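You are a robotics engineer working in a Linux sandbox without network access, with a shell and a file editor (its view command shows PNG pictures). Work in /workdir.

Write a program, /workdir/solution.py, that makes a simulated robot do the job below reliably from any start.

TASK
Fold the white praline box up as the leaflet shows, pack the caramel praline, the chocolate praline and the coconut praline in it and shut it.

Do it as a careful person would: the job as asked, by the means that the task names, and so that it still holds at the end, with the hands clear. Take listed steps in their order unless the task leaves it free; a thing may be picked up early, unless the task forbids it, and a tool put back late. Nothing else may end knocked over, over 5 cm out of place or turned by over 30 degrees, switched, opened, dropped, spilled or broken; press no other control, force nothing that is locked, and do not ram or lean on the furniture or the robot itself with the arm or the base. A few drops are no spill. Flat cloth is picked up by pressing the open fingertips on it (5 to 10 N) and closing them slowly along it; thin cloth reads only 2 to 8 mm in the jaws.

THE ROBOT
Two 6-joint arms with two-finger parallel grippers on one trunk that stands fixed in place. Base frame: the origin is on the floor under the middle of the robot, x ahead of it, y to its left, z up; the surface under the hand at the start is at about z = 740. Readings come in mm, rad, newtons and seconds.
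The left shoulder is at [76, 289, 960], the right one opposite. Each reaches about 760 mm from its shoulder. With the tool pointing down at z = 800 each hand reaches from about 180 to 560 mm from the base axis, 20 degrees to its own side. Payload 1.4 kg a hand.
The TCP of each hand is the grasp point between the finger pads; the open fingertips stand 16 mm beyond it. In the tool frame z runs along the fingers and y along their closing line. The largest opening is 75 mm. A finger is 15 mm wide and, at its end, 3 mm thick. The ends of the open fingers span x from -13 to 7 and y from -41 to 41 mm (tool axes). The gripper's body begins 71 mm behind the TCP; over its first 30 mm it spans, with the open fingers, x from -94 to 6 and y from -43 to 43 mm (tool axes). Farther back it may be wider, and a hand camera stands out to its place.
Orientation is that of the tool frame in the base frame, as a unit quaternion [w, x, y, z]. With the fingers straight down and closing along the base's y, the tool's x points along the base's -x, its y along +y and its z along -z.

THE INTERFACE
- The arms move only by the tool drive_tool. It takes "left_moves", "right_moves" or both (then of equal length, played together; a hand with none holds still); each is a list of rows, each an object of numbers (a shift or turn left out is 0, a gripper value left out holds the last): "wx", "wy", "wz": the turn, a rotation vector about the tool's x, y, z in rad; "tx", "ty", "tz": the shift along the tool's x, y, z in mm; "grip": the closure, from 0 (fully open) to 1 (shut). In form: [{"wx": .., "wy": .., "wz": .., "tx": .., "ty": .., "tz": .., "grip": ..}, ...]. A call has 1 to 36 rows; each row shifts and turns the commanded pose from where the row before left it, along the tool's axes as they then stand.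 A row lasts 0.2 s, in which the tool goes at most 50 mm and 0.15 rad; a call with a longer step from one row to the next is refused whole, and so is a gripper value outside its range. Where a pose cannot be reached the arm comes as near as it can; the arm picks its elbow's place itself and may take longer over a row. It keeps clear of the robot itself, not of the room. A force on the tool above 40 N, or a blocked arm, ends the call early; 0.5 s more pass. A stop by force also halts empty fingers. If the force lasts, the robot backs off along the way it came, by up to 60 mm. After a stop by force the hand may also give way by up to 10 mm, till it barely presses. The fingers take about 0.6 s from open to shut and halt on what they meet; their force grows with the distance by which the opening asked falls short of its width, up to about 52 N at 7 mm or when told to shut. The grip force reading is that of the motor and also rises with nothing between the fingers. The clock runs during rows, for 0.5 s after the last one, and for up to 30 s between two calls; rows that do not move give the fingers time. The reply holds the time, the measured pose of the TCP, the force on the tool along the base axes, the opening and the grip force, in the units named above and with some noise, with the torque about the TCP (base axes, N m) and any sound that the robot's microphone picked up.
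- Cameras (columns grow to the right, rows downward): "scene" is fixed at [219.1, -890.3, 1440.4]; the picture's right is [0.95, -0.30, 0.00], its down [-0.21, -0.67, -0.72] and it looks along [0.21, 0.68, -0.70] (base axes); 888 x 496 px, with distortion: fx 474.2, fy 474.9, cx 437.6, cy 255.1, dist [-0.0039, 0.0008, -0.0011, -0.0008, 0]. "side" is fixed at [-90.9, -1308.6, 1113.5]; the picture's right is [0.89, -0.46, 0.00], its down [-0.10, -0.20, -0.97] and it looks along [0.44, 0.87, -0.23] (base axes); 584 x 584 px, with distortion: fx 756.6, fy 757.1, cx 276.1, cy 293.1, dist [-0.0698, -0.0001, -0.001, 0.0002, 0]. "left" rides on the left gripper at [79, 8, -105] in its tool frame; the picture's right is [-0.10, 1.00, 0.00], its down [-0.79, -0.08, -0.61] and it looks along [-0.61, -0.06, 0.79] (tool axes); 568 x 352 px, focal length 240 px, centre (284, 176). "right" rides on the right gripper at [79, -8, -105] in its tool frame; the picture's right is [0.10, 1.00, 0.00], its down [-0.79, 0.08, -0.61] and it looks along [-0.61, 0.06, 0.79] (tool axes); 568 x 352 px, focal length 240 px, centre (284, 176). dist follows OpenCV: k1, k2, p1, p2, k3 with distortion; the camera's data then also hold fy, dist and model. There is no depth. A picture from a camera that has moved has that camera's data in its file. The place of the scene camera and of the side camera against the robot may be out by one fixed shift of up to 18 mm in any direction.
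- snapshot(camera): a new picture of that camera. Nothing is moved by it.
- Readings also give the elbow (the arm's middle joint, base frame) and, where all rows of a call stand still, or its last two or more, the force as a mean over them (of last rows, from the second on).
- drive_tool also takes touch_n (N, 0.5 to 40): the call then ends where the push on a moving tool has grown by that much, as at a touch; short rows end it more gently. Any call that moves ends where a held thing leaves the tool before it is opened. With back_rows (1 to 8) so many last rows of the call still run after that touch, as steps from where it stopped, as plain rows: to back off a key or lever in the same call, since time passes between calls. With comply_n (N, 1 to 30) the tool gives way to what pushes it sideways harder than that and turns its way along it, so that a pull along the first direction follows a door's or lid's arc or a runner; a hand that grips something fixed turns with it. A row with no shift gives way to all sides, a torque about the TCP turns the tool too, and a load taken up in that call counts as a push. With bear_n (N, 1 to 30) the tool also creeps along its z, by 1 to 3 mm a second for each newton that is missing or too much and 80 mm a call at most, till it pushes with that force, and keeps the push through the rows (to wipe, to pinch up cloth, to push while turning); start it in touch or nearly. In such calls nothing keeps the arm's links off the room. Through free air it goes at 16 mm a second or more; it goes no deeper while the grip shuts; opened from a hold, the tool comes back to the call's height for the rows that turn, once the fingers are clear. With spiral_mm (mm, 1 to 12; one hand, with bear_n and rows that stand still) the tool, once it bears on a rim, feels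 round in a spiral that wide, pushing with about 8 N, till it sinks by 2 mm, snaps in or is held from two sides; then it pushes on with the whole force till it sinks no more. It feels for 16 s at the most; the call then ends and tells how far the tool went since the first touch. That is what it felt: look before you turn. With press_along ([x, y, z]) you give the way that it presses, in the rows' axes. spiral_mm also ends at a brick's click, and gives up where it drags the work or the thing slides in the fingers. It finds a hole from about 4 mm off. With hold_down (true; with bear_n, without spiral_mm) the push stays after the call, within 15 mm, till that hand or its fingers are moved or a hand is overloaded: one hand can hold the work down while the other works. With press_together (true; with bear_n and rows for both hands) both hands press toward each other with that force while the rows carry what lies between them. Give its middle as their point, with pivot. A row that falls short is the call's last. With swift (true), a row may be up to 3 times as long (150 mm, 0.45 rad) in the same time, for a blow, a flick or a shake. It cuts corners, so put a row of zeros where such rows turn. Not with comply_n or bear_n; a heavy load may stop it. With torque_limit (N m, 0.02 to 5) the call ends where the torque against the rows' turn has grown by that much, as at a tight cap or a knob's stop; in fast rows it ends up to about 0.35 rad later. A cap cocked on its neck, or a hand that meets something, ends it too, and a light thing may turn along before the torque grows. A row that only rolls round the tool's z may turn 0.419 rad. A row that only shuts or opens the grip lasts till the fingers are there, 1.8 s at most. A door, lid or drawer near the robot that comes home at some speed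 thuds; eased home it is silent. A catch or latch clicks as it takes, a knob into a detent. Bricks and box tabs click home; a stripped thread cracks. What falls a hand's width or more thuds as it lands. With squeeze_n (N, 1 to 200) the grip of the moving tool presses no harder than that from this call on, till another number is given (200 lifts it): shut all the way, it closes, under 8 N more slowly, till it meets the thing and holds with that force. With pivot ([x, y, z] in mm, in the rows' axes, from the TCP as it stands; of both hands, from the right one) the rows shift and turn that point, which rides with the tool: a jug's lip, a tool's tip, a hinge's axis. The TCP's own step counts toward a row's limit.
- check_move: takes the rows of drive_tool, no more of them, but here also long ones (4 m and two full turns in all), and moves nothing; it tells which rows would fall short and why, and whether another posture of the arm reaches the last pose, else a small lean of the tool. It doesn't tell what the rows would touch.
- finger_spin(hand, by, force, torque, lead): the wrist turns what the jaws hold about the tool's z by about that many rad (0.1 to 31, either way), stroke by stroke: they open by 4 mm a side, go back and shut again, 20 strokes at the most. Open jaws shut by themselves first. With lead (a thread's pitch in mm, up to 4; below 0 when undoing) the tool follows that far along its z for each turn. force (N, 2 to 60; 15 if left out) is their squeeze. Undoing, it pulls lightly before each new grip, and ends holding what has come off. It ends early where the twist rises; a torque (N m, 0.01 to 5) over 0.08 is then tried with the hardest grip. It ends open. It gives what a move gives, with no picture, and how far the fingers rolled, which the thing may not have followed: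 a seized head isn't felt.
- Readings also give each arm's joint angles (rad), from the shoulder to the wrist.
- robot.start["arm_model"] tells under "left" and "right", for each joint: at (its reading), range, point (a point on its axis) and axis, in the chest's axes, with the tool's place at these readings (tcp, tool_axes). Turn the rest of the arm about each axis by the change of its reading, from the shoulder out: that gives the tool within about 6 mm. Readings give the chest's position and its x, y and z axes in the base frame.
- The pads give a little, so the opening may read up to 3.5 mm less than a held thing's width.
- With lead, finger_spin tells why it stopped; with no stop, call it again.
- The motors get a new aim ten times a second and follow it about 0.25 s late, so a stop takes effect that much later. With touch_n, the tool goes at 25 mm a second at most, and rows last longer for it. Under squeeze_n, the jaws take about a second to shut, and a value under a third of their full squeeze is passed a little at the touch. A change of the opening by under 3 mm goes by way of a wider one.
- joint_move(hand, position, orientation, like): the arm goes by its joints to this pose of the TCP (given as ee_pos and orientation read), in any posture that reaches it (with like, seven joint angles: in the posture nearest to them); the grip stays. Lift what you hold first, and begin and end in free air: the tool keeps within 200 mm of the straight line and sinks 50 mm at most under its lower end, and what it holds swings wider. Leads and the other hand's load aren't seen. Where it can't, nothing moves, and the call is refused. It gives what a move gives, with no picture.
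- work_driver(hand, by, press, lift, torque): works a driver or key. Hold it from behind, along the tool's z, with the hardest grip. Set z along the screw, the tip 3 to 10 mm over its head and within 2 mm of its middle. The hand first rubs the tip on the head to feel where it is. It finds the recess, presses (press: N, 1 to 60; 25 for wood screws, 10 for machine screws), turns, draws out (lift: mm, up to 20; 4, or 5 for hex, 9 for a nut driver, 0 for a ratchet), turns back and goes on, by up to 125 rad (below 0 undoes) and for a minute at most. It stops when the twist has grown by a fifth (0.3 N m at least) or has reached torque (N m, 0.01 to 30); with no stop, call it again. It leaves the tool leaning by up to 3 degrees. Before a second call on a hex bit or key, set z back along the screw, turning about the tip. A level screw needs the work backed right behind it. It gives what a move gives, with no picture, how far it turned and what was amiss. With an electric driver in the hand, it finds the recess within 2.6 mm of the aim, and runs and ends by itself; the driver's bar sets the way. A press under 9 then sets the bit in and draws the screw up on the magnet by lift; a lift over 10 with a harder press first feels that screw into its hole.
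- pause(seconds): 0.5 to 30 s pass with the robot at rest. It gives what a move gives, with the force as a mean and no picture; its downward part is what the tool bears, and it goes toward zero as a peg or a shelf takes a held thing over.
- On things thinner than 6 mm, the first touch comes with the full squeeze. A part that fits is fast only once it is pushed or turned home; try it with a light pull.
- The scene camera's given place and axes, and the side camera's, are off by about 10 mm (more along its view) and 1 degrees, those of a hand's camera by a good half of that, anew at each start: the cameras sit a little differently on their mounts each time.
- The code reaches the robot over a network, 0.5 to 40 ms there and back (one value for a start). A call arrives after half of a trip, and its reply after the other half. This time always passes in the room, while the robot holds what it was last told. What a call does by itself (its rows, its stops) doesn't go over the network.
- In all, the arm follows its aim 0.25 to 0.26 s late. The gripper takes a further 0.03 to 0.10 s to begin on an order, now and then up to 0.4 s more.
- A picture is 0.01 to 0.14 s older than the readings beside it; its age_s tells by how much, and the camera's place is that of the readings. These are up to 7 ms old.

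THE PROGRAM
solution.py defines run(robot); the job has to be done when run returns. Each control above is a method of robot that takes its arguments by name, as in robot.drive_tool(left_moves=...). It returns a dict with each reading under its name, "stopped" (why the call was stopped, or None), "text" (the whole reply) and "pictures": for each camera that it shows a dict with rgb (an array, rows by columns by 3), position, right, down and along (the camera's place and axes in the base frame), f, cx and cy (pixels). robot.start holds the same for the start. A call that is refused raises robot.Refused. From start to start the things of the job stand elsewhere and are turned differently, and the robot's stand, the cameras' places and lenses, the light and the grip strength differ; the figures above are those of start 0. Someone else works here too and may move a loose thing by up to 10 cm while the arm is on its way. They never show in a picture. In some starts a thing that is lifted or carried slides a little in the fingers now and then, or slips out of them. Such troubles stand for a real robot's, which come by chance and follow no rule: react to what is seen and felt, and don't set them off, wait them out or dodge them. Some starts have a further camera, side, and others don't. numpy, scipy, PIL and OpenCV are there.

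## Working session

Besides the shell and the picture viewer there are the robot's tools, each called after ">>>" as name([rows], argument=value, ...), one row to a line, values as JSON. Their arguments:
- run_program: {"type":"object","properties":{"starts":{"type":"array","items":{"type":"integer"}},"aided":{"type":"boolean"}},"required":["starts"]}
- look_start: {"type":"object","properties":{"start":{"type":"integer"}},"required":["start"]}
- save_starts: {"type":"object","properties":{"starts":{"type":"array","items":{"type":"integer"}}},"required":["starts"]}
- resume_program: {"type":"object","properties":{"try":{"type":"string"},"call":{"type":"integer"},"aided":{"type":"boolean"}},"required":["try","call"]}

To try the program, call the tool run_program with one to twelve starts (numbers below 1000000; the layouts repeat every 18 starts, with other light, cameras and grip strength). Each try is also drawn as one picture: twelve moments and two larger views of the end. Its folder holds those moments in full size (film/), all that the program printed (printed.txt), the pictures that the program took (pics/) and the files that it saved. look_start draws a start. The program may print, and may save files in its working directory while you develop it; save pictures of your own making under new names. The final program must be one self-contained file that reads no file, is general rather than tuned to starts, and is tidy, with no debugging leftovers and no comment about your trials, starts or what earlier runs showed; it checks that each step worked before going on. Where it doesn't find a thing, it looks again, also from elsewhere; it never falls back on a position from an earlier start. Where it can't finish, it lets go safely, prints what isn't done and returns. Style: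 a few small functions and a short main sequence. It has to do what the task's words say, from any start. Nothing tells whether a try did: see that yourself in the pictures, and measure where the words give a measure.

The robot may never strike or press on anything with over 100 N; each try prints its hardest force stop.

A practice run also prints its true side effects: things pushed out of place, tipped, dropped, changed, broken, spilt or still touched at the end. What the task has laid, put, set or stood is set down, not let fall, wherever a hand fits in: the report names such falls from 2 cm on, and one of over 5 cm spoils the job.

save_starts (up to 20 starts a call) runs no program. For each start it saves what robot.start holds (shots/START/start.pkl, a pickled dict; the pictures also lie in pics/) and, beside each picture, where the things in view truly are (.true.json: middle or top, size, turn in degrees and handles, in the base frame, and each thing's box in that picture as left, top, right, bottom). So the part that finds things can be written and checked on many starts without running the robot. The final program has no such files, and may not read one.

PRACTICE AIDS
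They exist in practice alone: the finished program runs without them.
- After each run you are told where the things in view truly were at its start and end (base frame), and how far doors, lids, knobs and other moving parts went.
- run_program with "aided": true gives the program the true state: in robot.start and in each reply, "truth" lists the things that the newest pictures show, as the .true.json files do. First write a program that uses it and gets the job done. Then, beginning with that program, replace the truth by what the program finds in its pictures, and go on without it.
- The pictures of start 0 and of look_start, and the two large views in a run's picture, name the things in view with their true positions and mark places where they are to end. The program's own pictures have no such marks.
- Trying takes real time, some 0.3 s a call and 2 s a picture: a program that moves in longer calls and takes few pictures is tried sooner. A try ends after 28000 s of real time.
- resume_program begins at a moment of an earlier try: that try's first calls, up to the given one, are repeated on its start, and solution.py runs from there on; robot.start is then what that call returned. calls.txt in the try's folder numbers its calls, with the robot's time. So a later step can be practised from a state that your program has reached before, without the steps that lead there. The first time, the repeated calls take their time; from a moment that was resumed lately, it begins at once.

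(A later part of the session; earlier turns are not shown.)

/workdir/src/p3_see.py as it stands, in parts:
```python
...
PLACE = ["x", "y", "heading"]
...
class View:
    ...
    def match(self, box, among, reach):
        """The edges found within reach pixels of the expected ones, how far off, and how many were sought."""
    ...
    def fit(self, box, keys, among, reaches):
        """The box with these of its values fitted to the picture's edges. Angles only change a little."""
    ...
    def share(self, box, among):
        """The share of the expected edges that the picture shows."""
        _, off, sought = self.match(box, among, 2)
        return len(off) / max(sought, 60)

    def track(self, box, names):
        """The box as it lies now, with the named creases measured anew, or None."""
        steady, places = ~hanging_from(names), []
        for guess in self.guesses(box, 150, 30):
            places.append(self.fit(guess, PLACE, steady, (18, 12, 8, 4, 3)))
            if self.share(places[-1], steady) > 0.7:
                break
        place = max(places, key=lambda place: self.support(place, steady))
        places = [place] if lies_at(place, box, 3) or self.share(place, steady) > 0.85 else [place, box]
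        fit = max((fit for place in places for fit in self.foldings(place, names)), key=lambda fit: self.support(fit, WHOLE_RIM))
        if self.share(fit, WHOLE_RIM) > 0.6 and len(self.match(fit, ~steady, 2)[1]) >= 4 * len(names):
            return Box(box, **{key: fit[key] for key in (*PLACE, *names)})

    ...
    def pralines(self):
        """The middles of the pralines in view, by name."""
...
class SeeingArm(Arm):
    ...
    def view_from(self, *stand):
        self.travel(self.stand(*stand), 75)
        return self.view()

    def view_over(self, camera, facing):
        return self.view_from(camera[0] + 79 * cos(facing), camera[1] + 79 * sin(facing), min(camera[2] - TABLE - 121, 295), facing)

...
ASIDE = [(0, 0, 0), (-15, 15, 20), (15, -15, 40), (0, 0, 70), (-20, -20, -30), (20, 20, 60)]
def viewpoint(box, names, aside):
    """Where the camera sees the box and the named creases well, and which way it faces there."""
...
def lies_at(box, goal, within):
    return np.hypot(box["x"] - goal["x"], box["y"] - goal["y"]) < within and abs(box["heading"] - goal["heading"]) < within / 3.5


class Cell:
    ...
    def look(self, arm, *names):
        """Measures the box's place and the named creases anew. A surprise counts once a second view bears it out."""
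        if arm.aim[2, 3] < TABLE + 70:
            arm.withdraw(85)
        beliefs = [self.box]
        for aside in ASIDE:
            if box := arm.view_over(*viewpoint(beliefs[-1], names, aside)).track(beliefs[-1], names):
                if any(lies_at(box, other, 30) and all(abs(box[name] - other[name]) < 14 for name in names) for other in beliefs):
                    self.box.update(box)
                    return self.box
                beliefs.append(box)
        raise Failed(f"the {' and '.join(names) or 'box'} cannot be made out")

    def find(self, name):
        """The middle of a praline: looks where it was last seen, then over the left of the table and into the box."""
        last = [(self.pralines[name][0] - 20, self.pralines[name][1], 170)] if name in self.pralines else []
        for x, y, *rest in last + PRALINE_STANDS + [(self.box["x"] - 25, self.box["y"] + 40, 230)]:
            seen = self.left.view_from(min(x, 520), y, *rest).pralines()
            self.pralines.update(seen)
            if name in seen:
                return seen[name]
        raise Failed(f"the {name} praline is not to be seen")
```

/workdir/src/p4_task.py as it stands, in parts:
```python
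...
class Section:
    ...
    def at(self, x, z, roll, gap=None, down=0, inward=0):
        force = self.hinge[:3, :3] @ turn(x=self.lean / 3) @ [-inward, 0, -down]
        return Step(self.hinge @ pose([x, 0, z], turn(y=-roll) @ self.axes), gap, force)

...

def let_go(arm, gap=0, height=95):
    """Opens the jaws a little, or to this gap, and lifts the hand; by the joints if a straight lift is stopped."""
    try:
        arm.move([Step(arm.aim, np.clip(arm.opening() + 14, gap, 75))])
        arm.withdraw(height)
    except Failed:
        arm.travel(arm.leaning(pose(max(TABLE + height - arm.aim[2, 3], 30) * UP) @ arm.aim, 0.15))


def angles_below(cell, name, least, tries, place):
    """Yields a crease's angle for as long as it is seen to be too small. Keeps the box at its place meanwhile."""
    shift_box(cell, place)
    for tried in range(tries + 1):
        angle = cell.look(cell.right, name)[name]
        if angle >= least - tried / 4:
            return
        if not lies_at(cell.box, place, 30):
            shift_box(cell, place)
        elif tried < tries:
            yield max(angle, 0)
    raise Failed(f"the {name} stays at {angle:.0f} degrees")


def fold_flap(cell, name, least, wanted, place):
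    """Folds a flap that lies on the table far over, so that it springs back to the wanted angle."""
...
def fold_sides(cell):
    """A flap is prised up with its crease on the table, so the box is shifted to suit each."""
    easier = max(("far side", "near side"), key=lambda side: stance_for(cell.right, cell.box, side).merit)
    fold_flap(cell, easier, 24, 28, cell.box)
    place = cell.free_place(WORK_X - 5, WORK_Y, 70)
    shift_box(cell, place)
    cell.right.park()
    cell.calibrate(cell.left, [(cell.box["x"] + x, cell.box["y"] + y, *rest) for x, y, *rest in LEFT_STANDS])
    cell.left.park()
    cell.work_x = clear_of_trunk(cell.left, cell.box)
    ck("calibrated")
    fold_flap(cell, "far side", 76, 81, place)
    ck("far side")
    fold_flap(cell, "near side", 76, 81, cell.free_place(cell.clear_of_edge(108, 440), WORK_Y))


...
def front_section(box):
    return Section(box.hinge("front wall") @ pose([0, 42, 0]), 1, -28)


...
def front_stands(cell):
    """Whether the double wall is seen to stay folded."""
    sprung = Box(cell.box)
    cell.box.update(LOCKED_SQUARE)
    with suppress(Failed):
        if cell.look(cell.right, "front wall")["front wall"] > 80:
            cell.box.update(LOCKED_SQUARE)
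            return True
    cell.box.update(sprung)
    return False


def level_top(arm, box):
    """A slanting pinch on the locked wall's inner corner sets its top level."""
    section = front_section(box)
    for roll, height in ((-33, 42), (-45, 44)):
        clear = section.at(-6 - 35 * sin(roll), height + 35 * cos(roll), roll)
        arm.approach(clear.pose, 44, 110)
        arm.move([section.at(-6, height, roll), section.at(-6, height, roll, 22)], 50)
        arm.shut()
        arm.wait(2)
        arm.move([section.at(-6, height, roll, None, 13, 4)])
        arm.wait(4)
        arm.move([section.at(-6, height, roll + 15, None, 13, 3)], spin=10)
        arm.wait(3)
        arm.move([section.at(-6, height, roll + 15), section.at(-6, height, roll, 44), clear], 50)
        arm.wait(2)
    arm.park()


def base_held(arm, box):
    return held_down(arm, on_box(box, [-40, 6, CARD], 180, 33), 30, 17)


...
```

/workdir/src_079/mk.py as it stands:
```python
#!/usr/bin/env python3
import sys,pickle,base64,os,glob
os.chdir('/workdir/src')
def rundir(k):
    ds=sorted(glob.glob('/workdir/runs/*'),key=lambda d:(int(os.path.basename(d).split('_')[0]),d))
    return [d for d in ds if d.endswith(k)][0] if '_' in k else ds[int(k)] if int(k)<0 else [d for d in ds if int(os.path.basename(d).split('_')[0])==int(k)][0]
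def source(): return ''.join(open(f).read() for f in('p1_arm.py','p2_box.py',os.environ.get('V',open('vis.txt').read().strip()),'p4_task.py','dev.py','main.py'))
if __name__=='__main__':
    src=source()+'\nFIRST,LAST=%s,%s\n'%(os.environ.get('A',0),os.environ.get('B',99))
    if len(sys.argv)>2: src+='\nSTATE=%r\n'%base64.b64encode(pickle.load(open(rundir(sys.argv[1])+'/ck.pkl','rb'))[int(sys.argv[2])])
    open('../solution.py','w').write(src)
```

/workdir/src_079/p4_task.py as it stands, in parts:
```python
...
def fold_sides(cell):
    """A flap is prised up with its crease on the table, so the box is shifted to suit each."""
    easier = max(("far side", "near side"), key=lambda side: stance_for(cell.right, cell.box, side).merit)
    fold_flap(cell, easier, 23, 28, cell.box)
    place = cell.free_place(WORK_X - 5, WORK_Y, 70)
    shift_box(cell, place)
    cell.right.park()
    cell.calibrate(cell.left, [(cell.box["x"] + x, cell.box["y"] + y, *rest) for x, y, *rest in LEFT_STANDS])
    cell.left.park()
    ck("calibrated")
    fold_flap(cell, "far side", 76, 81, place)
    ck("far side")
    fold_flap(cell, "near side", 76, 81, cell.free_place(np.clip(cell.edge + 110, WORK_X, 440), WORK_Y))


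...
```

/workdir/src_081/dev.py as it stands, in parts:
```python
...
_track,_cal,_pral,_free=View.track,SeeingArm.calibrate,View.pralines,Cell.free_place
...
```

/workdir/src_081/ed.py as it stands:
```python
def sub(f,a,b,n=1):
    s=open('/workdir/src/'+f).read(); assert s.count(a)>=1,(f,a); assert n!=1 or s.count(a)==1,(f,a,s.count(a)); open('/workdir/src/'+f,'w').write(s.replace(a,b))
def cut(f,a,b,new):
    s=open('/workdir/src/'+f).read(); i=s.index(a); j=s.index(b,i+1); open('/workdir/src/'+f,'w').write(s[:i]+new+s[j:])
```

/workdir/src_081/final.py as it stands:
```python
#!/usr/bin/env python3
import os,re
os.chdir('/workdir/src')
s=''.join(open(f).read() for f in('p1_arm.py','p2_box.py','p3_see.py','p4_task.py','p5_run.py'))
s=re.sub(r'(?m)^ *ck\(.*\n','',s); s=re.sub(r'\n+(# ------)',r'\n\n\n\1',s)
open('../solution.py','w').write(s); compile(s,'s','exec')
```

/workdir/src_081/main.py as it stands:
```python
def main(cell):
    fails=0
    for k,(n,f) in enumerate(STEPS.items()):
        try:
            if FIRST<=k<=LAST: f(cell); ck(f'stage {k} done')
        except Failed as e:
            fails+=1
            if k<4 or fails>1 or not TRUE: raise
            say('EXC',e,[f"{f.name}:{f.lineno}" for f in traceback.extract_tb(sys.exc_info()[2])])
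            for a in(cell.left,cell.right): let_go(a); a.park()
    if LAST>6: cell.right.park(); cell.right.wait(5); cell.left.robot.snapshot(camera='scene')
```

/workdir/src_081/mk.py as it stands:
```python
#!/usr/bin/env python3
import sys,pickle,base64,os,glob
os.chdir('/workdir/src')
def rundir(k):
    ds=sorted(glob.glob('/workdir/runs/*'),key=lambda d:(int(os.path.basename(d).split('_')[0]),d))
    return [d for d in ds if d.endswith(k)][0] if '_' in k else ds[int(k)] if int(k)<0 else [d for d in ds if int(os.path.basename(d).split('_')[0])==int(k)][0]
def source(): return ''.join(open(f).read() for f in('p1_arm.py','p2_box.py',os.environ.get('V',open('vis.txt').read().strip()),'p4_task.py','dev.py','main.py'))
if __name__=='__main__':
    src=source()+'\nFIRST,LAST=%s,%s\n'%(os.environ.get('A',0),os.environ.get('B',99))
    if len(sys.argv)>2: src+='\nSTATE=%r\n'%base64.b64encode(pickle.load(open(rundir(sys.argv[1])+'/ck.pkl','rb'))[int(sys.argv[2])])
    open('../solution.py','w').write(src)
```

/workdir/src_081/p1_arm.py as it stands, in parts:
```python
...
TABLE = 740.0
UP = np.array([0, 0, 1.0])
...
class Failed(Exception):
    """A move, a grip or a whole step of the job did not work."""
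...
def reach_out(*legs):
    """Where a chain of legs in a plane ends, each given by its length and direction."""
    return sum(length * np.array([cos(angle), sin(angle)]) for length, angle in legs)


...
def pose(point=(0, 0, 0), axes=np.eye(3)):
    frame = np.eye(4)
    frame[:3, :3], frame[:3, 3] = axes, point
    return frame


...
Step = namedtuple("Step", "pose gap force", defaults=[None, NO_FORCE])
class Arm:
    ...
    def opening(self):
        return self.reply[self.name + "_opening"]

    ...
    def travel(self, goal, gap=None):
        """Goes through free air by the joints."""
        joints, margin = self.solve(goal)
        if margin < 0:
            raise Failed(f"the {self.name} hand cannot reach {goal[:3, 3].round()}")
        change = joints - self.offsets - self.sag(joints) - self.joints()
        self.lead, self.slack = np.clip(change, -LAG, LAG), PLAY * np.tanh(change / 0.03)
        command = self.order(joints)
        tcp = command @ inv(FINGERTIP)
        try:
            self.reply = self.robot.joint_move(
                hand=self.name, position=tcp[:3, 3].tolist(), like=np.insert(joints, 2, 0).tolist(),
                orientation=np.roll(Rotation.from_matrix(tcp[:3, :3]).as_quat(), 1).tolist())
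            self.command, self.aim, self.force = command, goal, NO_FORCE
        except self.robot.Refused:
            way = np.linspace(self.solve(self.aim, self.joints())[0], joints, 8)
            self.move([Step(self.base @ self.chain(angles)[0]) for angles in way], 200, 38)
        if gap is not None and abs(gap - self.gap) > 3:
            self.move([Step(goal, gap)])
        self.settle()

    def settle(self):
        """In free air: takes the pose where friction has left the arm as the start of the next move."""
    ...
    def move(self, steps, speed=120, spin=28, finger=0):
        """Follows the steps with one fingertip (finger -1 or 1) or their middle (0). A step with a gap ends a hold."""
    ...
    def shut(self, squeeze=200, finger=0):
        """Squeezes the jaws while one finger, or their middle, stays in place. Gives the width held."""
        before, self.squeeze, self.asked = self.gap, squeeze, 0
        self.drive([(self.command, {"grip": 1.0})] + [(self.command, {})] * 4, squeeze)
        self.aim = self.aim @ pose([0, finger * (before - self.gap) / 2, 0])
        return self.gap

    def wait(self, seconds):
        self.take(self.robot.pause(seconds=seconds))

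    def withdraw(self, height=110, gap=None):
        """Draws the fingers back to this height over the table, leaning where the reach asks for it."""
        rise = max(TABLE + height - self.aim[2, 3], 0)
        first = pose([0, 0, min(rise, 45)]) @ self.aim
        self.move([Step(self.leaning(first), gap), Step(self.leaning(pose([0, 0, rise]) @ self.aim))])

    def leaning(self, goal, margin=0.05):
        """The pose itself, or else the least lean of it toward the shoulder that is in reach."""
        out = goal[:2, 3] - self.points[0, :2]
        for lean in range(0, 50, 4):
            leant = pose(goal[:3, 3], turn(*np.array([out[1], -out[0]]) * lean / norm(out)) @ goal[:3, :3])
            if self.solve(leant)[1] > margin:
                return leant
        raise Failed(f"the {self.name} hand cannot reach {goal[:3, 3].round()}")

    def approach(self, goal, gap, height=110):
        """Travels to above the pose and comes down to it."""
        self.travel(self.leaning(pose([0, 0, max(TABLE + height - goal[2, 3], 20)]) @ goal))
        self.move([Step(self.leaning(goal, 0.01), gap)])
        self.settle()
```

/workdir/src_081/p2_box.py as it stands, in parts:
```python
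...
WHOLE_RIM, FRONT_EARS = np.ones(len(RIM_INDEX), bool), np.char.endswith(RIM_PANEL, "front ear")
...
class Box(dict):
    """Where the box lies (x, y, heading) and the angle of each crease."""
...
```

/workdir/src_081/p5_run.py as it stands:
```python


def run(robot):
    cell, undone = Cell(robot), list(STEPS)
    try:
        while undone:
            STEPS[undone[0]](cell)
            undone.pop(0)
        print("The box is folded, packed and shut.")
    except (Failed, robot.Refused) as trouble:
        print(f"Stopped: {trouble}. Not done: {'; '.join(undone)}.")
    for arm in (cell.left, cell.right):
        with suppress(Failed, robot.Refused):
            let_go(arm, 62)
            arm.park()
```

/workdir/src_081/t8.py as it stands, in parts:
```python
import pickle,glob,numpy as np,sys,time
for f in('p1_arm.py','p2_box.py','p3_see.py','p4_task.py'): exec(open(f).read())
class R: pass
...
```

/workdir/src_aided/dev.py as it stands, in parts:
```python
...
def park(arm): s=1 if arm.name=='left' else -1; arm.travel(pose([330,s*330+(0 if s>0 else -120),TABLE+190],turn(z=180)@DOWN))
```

View /workdir/view/a.png

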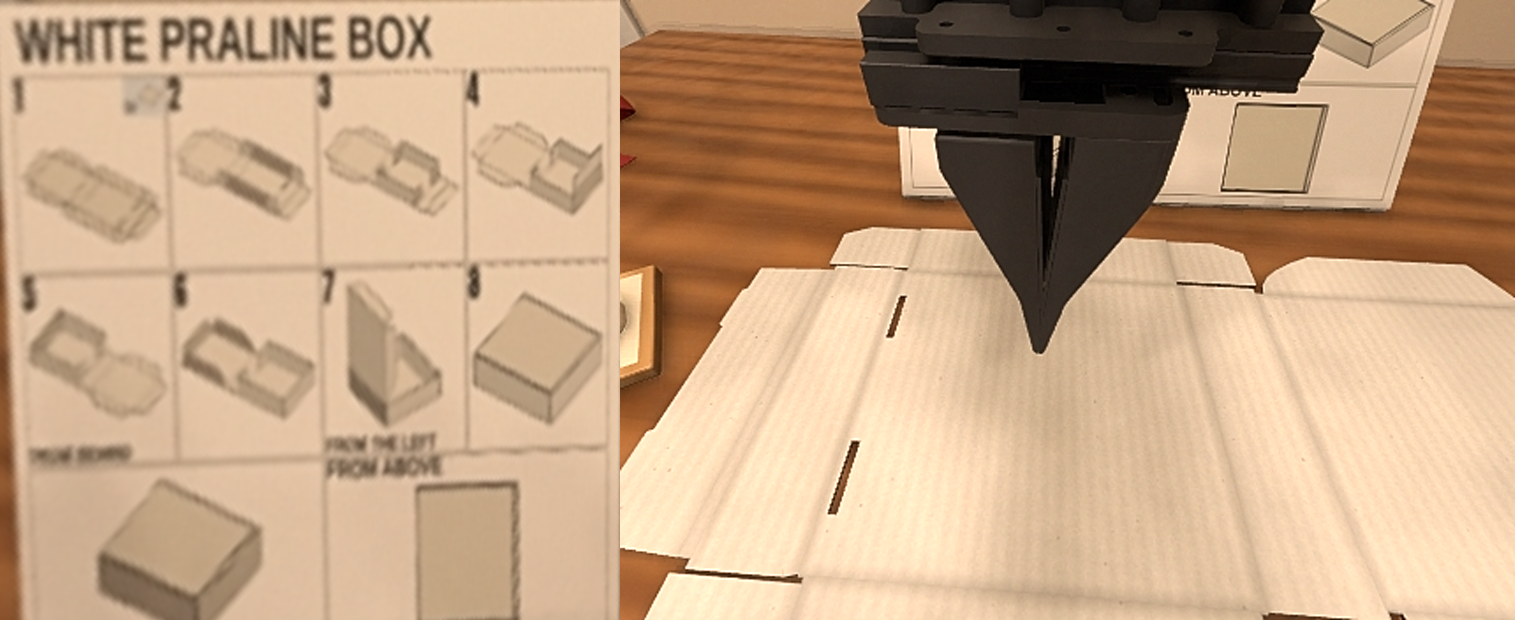

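```bash
cd /workdir; cp -r src src_082; cd src; cat ed.py; python3 - <<'E'
from ed import *
import re
cut('p4_task.py','def level_top','def base_held','''def level_top(arm, box):
    """A slanting pinch on the locked wall's inner corner, rolled inward, sets its top level."""
    section, corner = front_section(box), (-6, 42)
    clear = section.at(*corner + reach_out((35, 57)), -33)
    arm.approach(clear.pose, 44)
    arm.move([section.at(*corner, -33), section.at(*corner, -33, 22)], 50)
    arm.shut()
    arm.move([section.at(*corner, -33, None, 13, 4)])
    arm.wait(4)
    arm.move([section.at(*corner, -18, None, 13, 3)], spin=10)
    arm.wait(3)
    arm.move([section.at(*corner, -18), section.at(*corner, -33, 44), clear], 50)
    arm.park()


''')
sub('p4_task.py','fold_flap(cell, easier, 24, 28','fold_flap(cell, easier, 23, 28')
cut('p4_task.py','def let_go','def angles_below','')
sub('p1_arm.py','''    def leaning(self''','''    def let_go(self, gap=0, height=95):
        """Opens the jaws a little, or to this gap, and lifts the hand; by the joints if a straight lift is stopped."""
        try:
            self.move([Step(self.aim, np.clip(self.opening() + 14, gap, 75))])
            self.withdraw(height)
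        except Failed:
            self.travel(self.leaning(pose(max(TABLE + height - self.aim[2, 3], 30) * UP) @ self.aim, 0.15))

    def leaning(self''')
sub('p1_arm.py','''            self.move([Step(goal, gap)])
        self.settle()

    def settle''','''            with suppress(Failed):
                self.move([Step(goal, gap)])
        self.settle()

    def settle''')
for f in('p4_task.py','p5_run.py','main.py'):
    s=open(f).read(); s=re.sub(r'(?<![.\w])let_go\((\w+)(, )?',r'\1.let_go(',s); open(f,'w').write(s)
E
grep -n "let_go" *.py; diff ../src_082/p4_task.py p4_task.py; cat dev.py
```

```text
def sub(f,a,b,n=1):
    s=open('/workdir/src/'+f).read(); assert s.count(a)>=1,(f,a); assert n!=1 or s.count(a)==1,(f,a,s.count(a)); open('/workdir/src/'+f,'w').write(s.replace(a,b))
def cut(f,a,b,new):
    s=open('/workdir/src/'+f).read(); i=s.index(a); j=s.index(b,i+1); open('/workdir/src/'+f,'w').write(s[:i]+new+s[j:])
main.py:10:            for a in(cell.left,cell.right): a.let_go(); a.park()
main_seq.py:10:            for a in(cell.left,cell.right): let_go(a); a.park()
p1_arm.py:288:    def let_go(self, gap=0, height=95):
p4_task.py:120:        arm.let_go(gap)
p4_task.py:331:    left.let_go(62)
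p4_task.py:581:        left.let_go(30, 120)
p5_run.py:14:            arm.let_go(62)
120,129c120
<         let_go(arm, gap)
< 
< 
< def let_go(arm, gap=0, height=95):
<     """Opens the jaws a little, or to this gap, and lifts the hand; by the joints if a straight lift is stopped."""
<     try:
<         arm.move([Step(arm.aim, np.clip(arm.opening() + 14, gap, 75))])
<         arm.withdraw(height)
<     except Failed:
<         arm.travel(arm.leaning(pose(max(TABLE + height - arm.aim[2, 3], 30) * UP) @ arm.aim, 0.15))
---
>         arm.let_go(gap)
241c232
<     fold_flap(cell, easier, 24, 28, cell.box)
---
>     fold_flap(cell, easier, 23, 28, cell.box)
340c331
<     let_go(left, 62)
---
>     left.let_go(62)
356,369c347,357
<     """A slanting pinch on the locked wall's inner corner sets its top level."""
<     section = front_section(box)
<     for roll, height in ((-33, 42), (-45, 44)):
<         clear = section.at(-6 - 35 * sin(roll), height + 35 * cos(roll), roll)
<         arm.approach(clear.pose, 44, 110)
<         arm.move([section.at(-6, height, roll), section.at(-6, height, roll, 22)], 50)
<         arm.shut()
<         arm.wait(2)
<         arm.move([section.at(-6, height, roll, None, 13, 4)])
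<         arm.wait(4)
<         arm.move([section.at(-6, height, roll + 15, None, 13, 3)], spin=10)
<         arm.wait(3)
<         arm.move([section.at(-6, height, roll + 15), section.at(-6, height, roll, 44), clear], 50)
<         arm.wait(2)
---
>     """A slanting pinch on the locked wall's inner corner, rolled inward, sets its top level."""
>     section, corner = front_section(box), (-6, 42)
>     clear = section.at(*corner + reach_out((35, 57)), -33)
>     arm.approach(clear.pose, 44)
>     arm.move([section.at(*corner, -33), section.at(*corner, -33, 22)], 50)
>     arm.shut()
>     arm.move([section.at(*corner, -33, None, 13, 4)])
>     arm.wait(4)
>     arm.move([section.at(*corner, -18, None, 13, 3)], spin=10)
>     arm.wait(3)
>     arm.move([section.at(*corner, -18), section.at(*corner, -33, 44), clear], 50)
593c581
<         let_go(left, 30, 120)
---
>         left.let_go(30, 120)

# ---------------------------------------------------------------- DEV
import pickle, base64, sys, traceback, time
STATE=None
SHORT={'near side':'NS','far side':'FS','near front ear':'NF','far front ear':'FF','near back ear':'NB','far back ear':'FB','front wall':'FW','wall top':'WT','inner wall':'IW','back wall':'BW','lid':'LID','near wing':'NW','far wing':'FG','tuck flap':'TF'}
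def tname(n): return n.replace('white praline box ','').replace('right','near').replace('left','far').replace('lid wing','wing').replace('lid flap','tuck flap')
OUT=[]; LOG=[]; TRUE={}; THINGS={}; CK={}; CELL=[]; OLD=[v+'0' for v in SHORT.values()]
def say(*a): OUT.append(' '.join(map(str,a)))
def f3(v): return ','.join(str(round(float(x))) for x in v)
def changes():
    now=['%.0f,%.0f'%(TRUE.get('x',0),TRUE.get('y',0)),'h%.0f'%TRUE.get('heading',0),'t%.0f'%TRUE.get('tilt',0)]+[f"{v}{round(TRUE[k])}" for k,v in SHORT.items() if k in TRUE]+[n[:3]+f3(THINGS[n+' praline']['centre'])+'t%.0f'%THINGS[n+' praline'].get('tilt',0) for n in('coconut','chocolate','caramel') if n+' praline' in THINGS]+[n[-7:]+f3(np.array(t['centre'][:2])/3) for n,t in THINGS.items() if 'leafl' in n or 'board' in n]
    s=' '.join(x for x in now if x not in OLD); OLD[:]=now; return s
def note(r):
    for t in r.get('truth',[]):
        n=tname(t['name']); THINGS[n]=t
        if n in SHORT: TRUE[n]=t['now']
        if n=='white praline box':
            h=(t['yaw']-90)%360; TRUE.update(x=t['centre'][0]-1.5*cos(h),y=t['centre'][1]-1.5*sin(h),heading=h,tilt=t['tilt'])
class Spy:
    def __init__(s,robot): s.r=robot; s.start=robot.start; s.Refused=robot.Refused; s.n=0
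    def __getattr__(s,name):
        def call(**k):
            st=[f for f in traceback.extract_stack() if f.name not in('call','drive','move','run','main','<module>','<lambda>') and 'solution' in f.filename]
            tag='/'.join(f.name[:9] for f in st[-2:] if f.name not in('travel',) or 1)
            s.n+=1
            try: r=getattr(s.r,name)(**k)
            except s.r.Refused as e: say(s.n,tag,'REFUSED',str(e)[:200]); raise
            note(r); e=dict(n=s.n,name=name,tag=tag,r={a:b for a,b in r.items() if a not in('text','truth')},true=dict(TRUE),fresh=[tname(t['name']) for t in r.get('truth',[])]); LOG.append(e)
            h=k.get('hand') or ('left' if 'left_moves' in k else 'right' if 'right_moves' in k else None)
            ex=[l for l in r.get('text','').split('\n') if l and not l.startswith(('left_','right_','chest','clock','left joints','right joints','stops so'))] if name!='snapshot' else []
            if h and CELL:
                a=getattr(CELL[0],h); a.reply=r; B=turn(z=90); now=a.now(); e['cmd']=a.command; e['h']=h
                say(s.n,tag,h[0],*(('e',f3(B.T@(now[:3,3]-a.aim[:3,3])),'F',f3(B.T@r[h+'_force'])) if name=='drive_tool' else ()),'g%.0f'%a.opening()+('/%.0f'%r[h+'_gripper_force'] if a.squeeze else ''),'|',changes(),*ex)
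            else:
                c=changes()
                if c or ex: say(s.n,name[:5],k.get('seconds',''),'|',c,*ex)
            return r
        return call
def dump(cell): return pickle.dumps(dict(arms={h:{k:v for k,v in getattr(cell,h).__dict__.items() if k not in('robot','reply','other')} for h in('left','right')},box=dict(cell.box or {}),cell={k:(np.uint8(np.clip(v,0,255)) if k=='room' and v is not None else v) for k,v in cell.__dict__.items() if k not in('left','right','box')},TRUE=TRUE,THINGS=THINGS,n=cell.left.robot.n))
def ck(name=''):
    c=CELL[0]; n=c.left.robot.n; CK[n]=dump(c); say('== ck',n,name,'t=%.0f'%max(c.left.reply['clock'],c.right.reply['clock']),'cpu %.0f'%time.process_time())
_track,_cal,_pral,_free=View.track,SeeingArm.calibrate,View.pralines,Cell.free_place
def track(v,box,names):
    t=time.process_time(); b=_track(v,box,names); LOG[-1].update(prior=dict(box),names=names,camera=v.camera,fit=b and dict(b))
    say(LOG[-1]['n'],'LOOK',*([f"{SHORT[n]}{b[n]:.0f}"+(f"({TRUE.get(n,0):.0f}{'' if n in LOG[-1]['fresh'] else '?'})" if TRUE else '') for n in names]+['at',f3([b[k]-TRUE.get(k,0) for k in PLACE]),'sh%.2f'%v.share(b,WHOLE_RIM)] if b else [names,'NONE']),'%.0fs'%(time.process_time()-t)); return b
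def calibrate(a,blank,known,views):
    b=_cal(a,blank,known,views); say('CAL',a.name,bool(b),np.round(a.flaws*FLAWS,1).tolist(),b and [round(float(v.share(b,WHOLE_RIM)),2) for v in views]); return b
def pralines(v):
    p=_pral(v); LOG[-1].update(camera=v.camera); say(LOG[-1]['n'],'PRAL',*[n[:3]+' '+f3(c) for n,c in p.items()]); return p
def free_place(c,*a,**k):
    b=_free(c,*a,**k); say('FREE',f3(a),'edge',c.edge,'->',f3([b['x'],b['y']])); return b
View.track,SeeingArm.calibrate,View.pralines,Cell.free_place=track,calibrate,pralines,free_place
_look=Cell.look; GAUGE=[]
def look(c,arm,*names):
    try: _look(c,arm,*names); bad=False
    except Failed:
        if not TRUE: raise
        bad=True
    if TRUE:
        off=np.array([c.box[k]-TRUE[k] for k in PLACE]); g=np.median(GAUGE or [off],0); GAUGE.append(off)
        if bad or abs(off-g).max()>8 or abs(sum(c.box[n]-TRUE[n] for n in names))>10:
            say('PRINT BADLOOK',bad,f3(off-g))
            if bad: c.box.update({k:TRUE[k]+o for k,o in zip(PLACE,g)},**{n:np.clip(TRUE[n],*LIMITS[n]) for n in CREASES if n in TRUE})
    return c.box
Cell.look=look
_prise=prise; MISS=[0]
def prise(*a):
    assert MISS[0]<5
    b=sum(TRUE.get(n,0) for n in CREASES); MISS[0]+=1; _prise(*a)
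    if sum(TRUE.get(n,0) for n in CREASES)>b+2 or not TRUE: MISS[0]=0
_bend=bend_flap
def bend_flap(a,s,radius,roll): say('BEND',round(radius),round(roll)); _bend(a,s,radius,roll)
def print(*a): say('PRINT',*a)
def run(robot):
    spy=Spy(robot)
    try:
        if STATE:
            S=pickle.loads(base64.b64decode(STATE)); cell=Cell.__new__(Cell); cell.box=Box(S['box']); cell.__dict__.update(S['cell']); cell.room=np.float32(cell.room); TRUE.update(S['TRUE']); THINGS.update(S['THINGS']); spy.n=S['n']
            first=robot.start if 'clock' in robot.start else spy.pause(seconds=0.5)
            for h in('left','right'):
                a=SeeingArm.__new__(SeeingArm); a.__dict__.update(S['arms'][h],robot=spy,reply=first); setattr(cell,h,a)
            cell.left.other,cell.right.other=cell.right,cell.left
        else: cell=Cell(spy)
        note(robot.start); changes(); LOG.append(dict(n=spy.n,name='start',tag='',r=robot.start,true=dict(TRUE))); CELL.append(cell); main(cell)
    except Exception: say('EXC',traceback.format_exc().split('\n')[-2],[f"{f.name}:{f.lineno}" for f in traceback.extract_tb(sys.exc_info()[2])])
    finally:
        if CELL: ck('end')
        pickle.dump(LOG,open('log.pkl','wb')); pickle.dump(CK,open('ck.pkl','wb')); open('out.txt','w').write('\n'.join(OUT)+'\n')
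```

```bash
cd /workdir/src; export OMP_NUM_THREADS=1; python3 - <<'E'
from ed import *
cut('p3_see.py','''        if arm.aim[2, 3] < TABLE + 70:''','''        raise Failed(f"the {' and ''','''        if arm.aim[2, 3] < TABLE + 70:
            arm.let_go(0, 85)
        beliefs = [self.box]
        for aside in ASIDE:
            with suppress(Failed):
                box = arm.view_over(*viewpoint(beliefs[-1], names, aside)).track(beliefs[-1], names)
                if any(lies_at(box, other, 30) and all(abs(box[name] - other[name]) < 14 for name in names) for other in beliefs):
                    self.box.update(box)
                    return self.box
                beliefs.append(box)
''')
sub('p3_see.py','''        if self.share(fit, WHOLE_RIM) > 0.6 and len(self.match(fit, ~steady, 2)[1]) >= 4 * len(names):
            return Box(box, **{key: fit[key] for key in (*PLACE, *names)})''','''        if self.share(fit, WHOLE_RIM) <= 0.6 or len(self.match(fit, ~steady, 2)[1]) < 4 * len(names):
            raise Failed("too few of the box's edges show")
        return Box(box, **{key: fit[key] for key in (*PLACE, *names)})''')
sub('p3_see.py','with the named creases measured anew, or None."""','with the named creases measured anew."""')
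sub('p3_see.py','''            seen = self.left.view_from(min(x, 520), y, *rest).pralines()
            self.pralines.update(seen)
            if name in seen:
                return seen[name]''','''            with suppress(Failed):
                seen = self.left.view_from(min(x, 520), y, *rest).pralines()
                self.pralines.update(seen)
                if name in seen:
                    return seen[name]''')
sub('dev.py','''    t=time.process_time(); b=_track(v,box,names); LOG''','''    t=time.process_time(); b=None
    with suppress(Failed): b=_track(v,box,names)
    LOG''')
sub('dev.py','''(time.process_time()-t)); return b
def calibrate''','''(time.process_time()-t))
    if not b: raise Failed('no fit')
    return b
def calibrate''')
E
grep -n "\.track(" p*.py
# how often did look withdraw, and from where?
grep -h "look/withdraw" ../runs/08[12]_*/out.txt | head -20; grep -h -B1 "look/withdraw" ../runs/08[12]_*/out.txt | awk '{print $2}' | sort | uniq -c; cat fakes.sh
```

```text
p3_see.py:355:                box = arm.view_over(*viewpoint(beliefs[-1], names, aside)).track(beliefs[-1], names)
#!/bin/bash
cd /workdir/src
export OMP_NUM_THREADS=1
(python3 fake.py; python3 fake.py 336 483 -75 78 170 700 0 741 232) > /tmp/f1 2>&1 &
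(python3 fake.py 280 493 -252 64 -5 670 -15 605 60; python3 fake.py 150 288 -202 106 60 525 30 480 120) > /tmp/f2 2>&1; wait; cat /tmp/f1 /tmp/f2 | cut -c1-${W:-460}
```

```bash
cd /workdir/src; export OMP_NUM_THREADS=1; sed -i 's/except (Failed, robot.Refused) as trouble/except (Failed, ValueError, robot.Refused) as trouble/' p5_run.py; ./mk.py; time W=100 ./fakes.sh | tail -30; ./final.py; python3 -m pyflakes ../solution.py 2>&1 | head; wc ../solution.py; grep -n "ck(" ../solution.py | head
```

```text
BEND 11 48;BEND 12 48;BEND 10 48;BEND 18 45;BEND 11 7;== ck 648 end t=1065 cpu 13;clearance [(8, 'tw
BEND 11 48;BEND 10 39;BEND 10 48;BEND 15 39;BEND 11 7;== ck 717 end t=1161 cpu 22;clearance [(9, 'tw
BEND 11 48;BEND 12 48;BEND 10 48;BEND 17 45;BEND 10 7;== ck 648 end t=1061 cpu 16;clearance [(9, 'tw
BEND 10 48;BEND 18 42;BEND 10 48;BEND 16 45;BEND 12 7;== ck 693 end t=1118 cpu 16;clearance [(9, 'tw
python3.13: No module named pyflakes
 1381  8724 70957 ../solution.py
140:            slope = np.hstack([np.cross(axes, hand[:3, 3] - points) / 300, axes])
423:PLAN = np.stack(np.meshgrid(np.arange(0, 900, 4.0), np.arange(-900, 600, 4.0), [TABLE], indexing="ij"), -1)[:, :, 0]
479:        colours = sample(self.image, np.vstack([pixels[:, None] + steps[:, None] * normals[:, None],
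541:    def track(self, box, names):
743:        colours = np.ma.median(np.ma.array(colours, mask=np.stack([stuff(colours)[2]] * 3, -1)), 0)
772:                box = arm.view_over(*viewpoint(beliefs[-1], names, aside)).track(beliefs[-1], names)
1199:        grips = [grip for grip in grips if arm.reaches(grip, 0.03) and arm.reaches(drawn_back(grip), 0.03)]
1206:def drawn_back(grip):
1227:    arm.travel(drawn_back(grip), 75)
1232:    for steps, speed in (([pose(20 * UP) @ grip, drawn_back(grip)], 70), ([drawn_back(place)], 150), ([pose(20 * UP) @ place, place], 60)):
real	0m36.598s
user	1m7.528s
sys	0m0.507s
```

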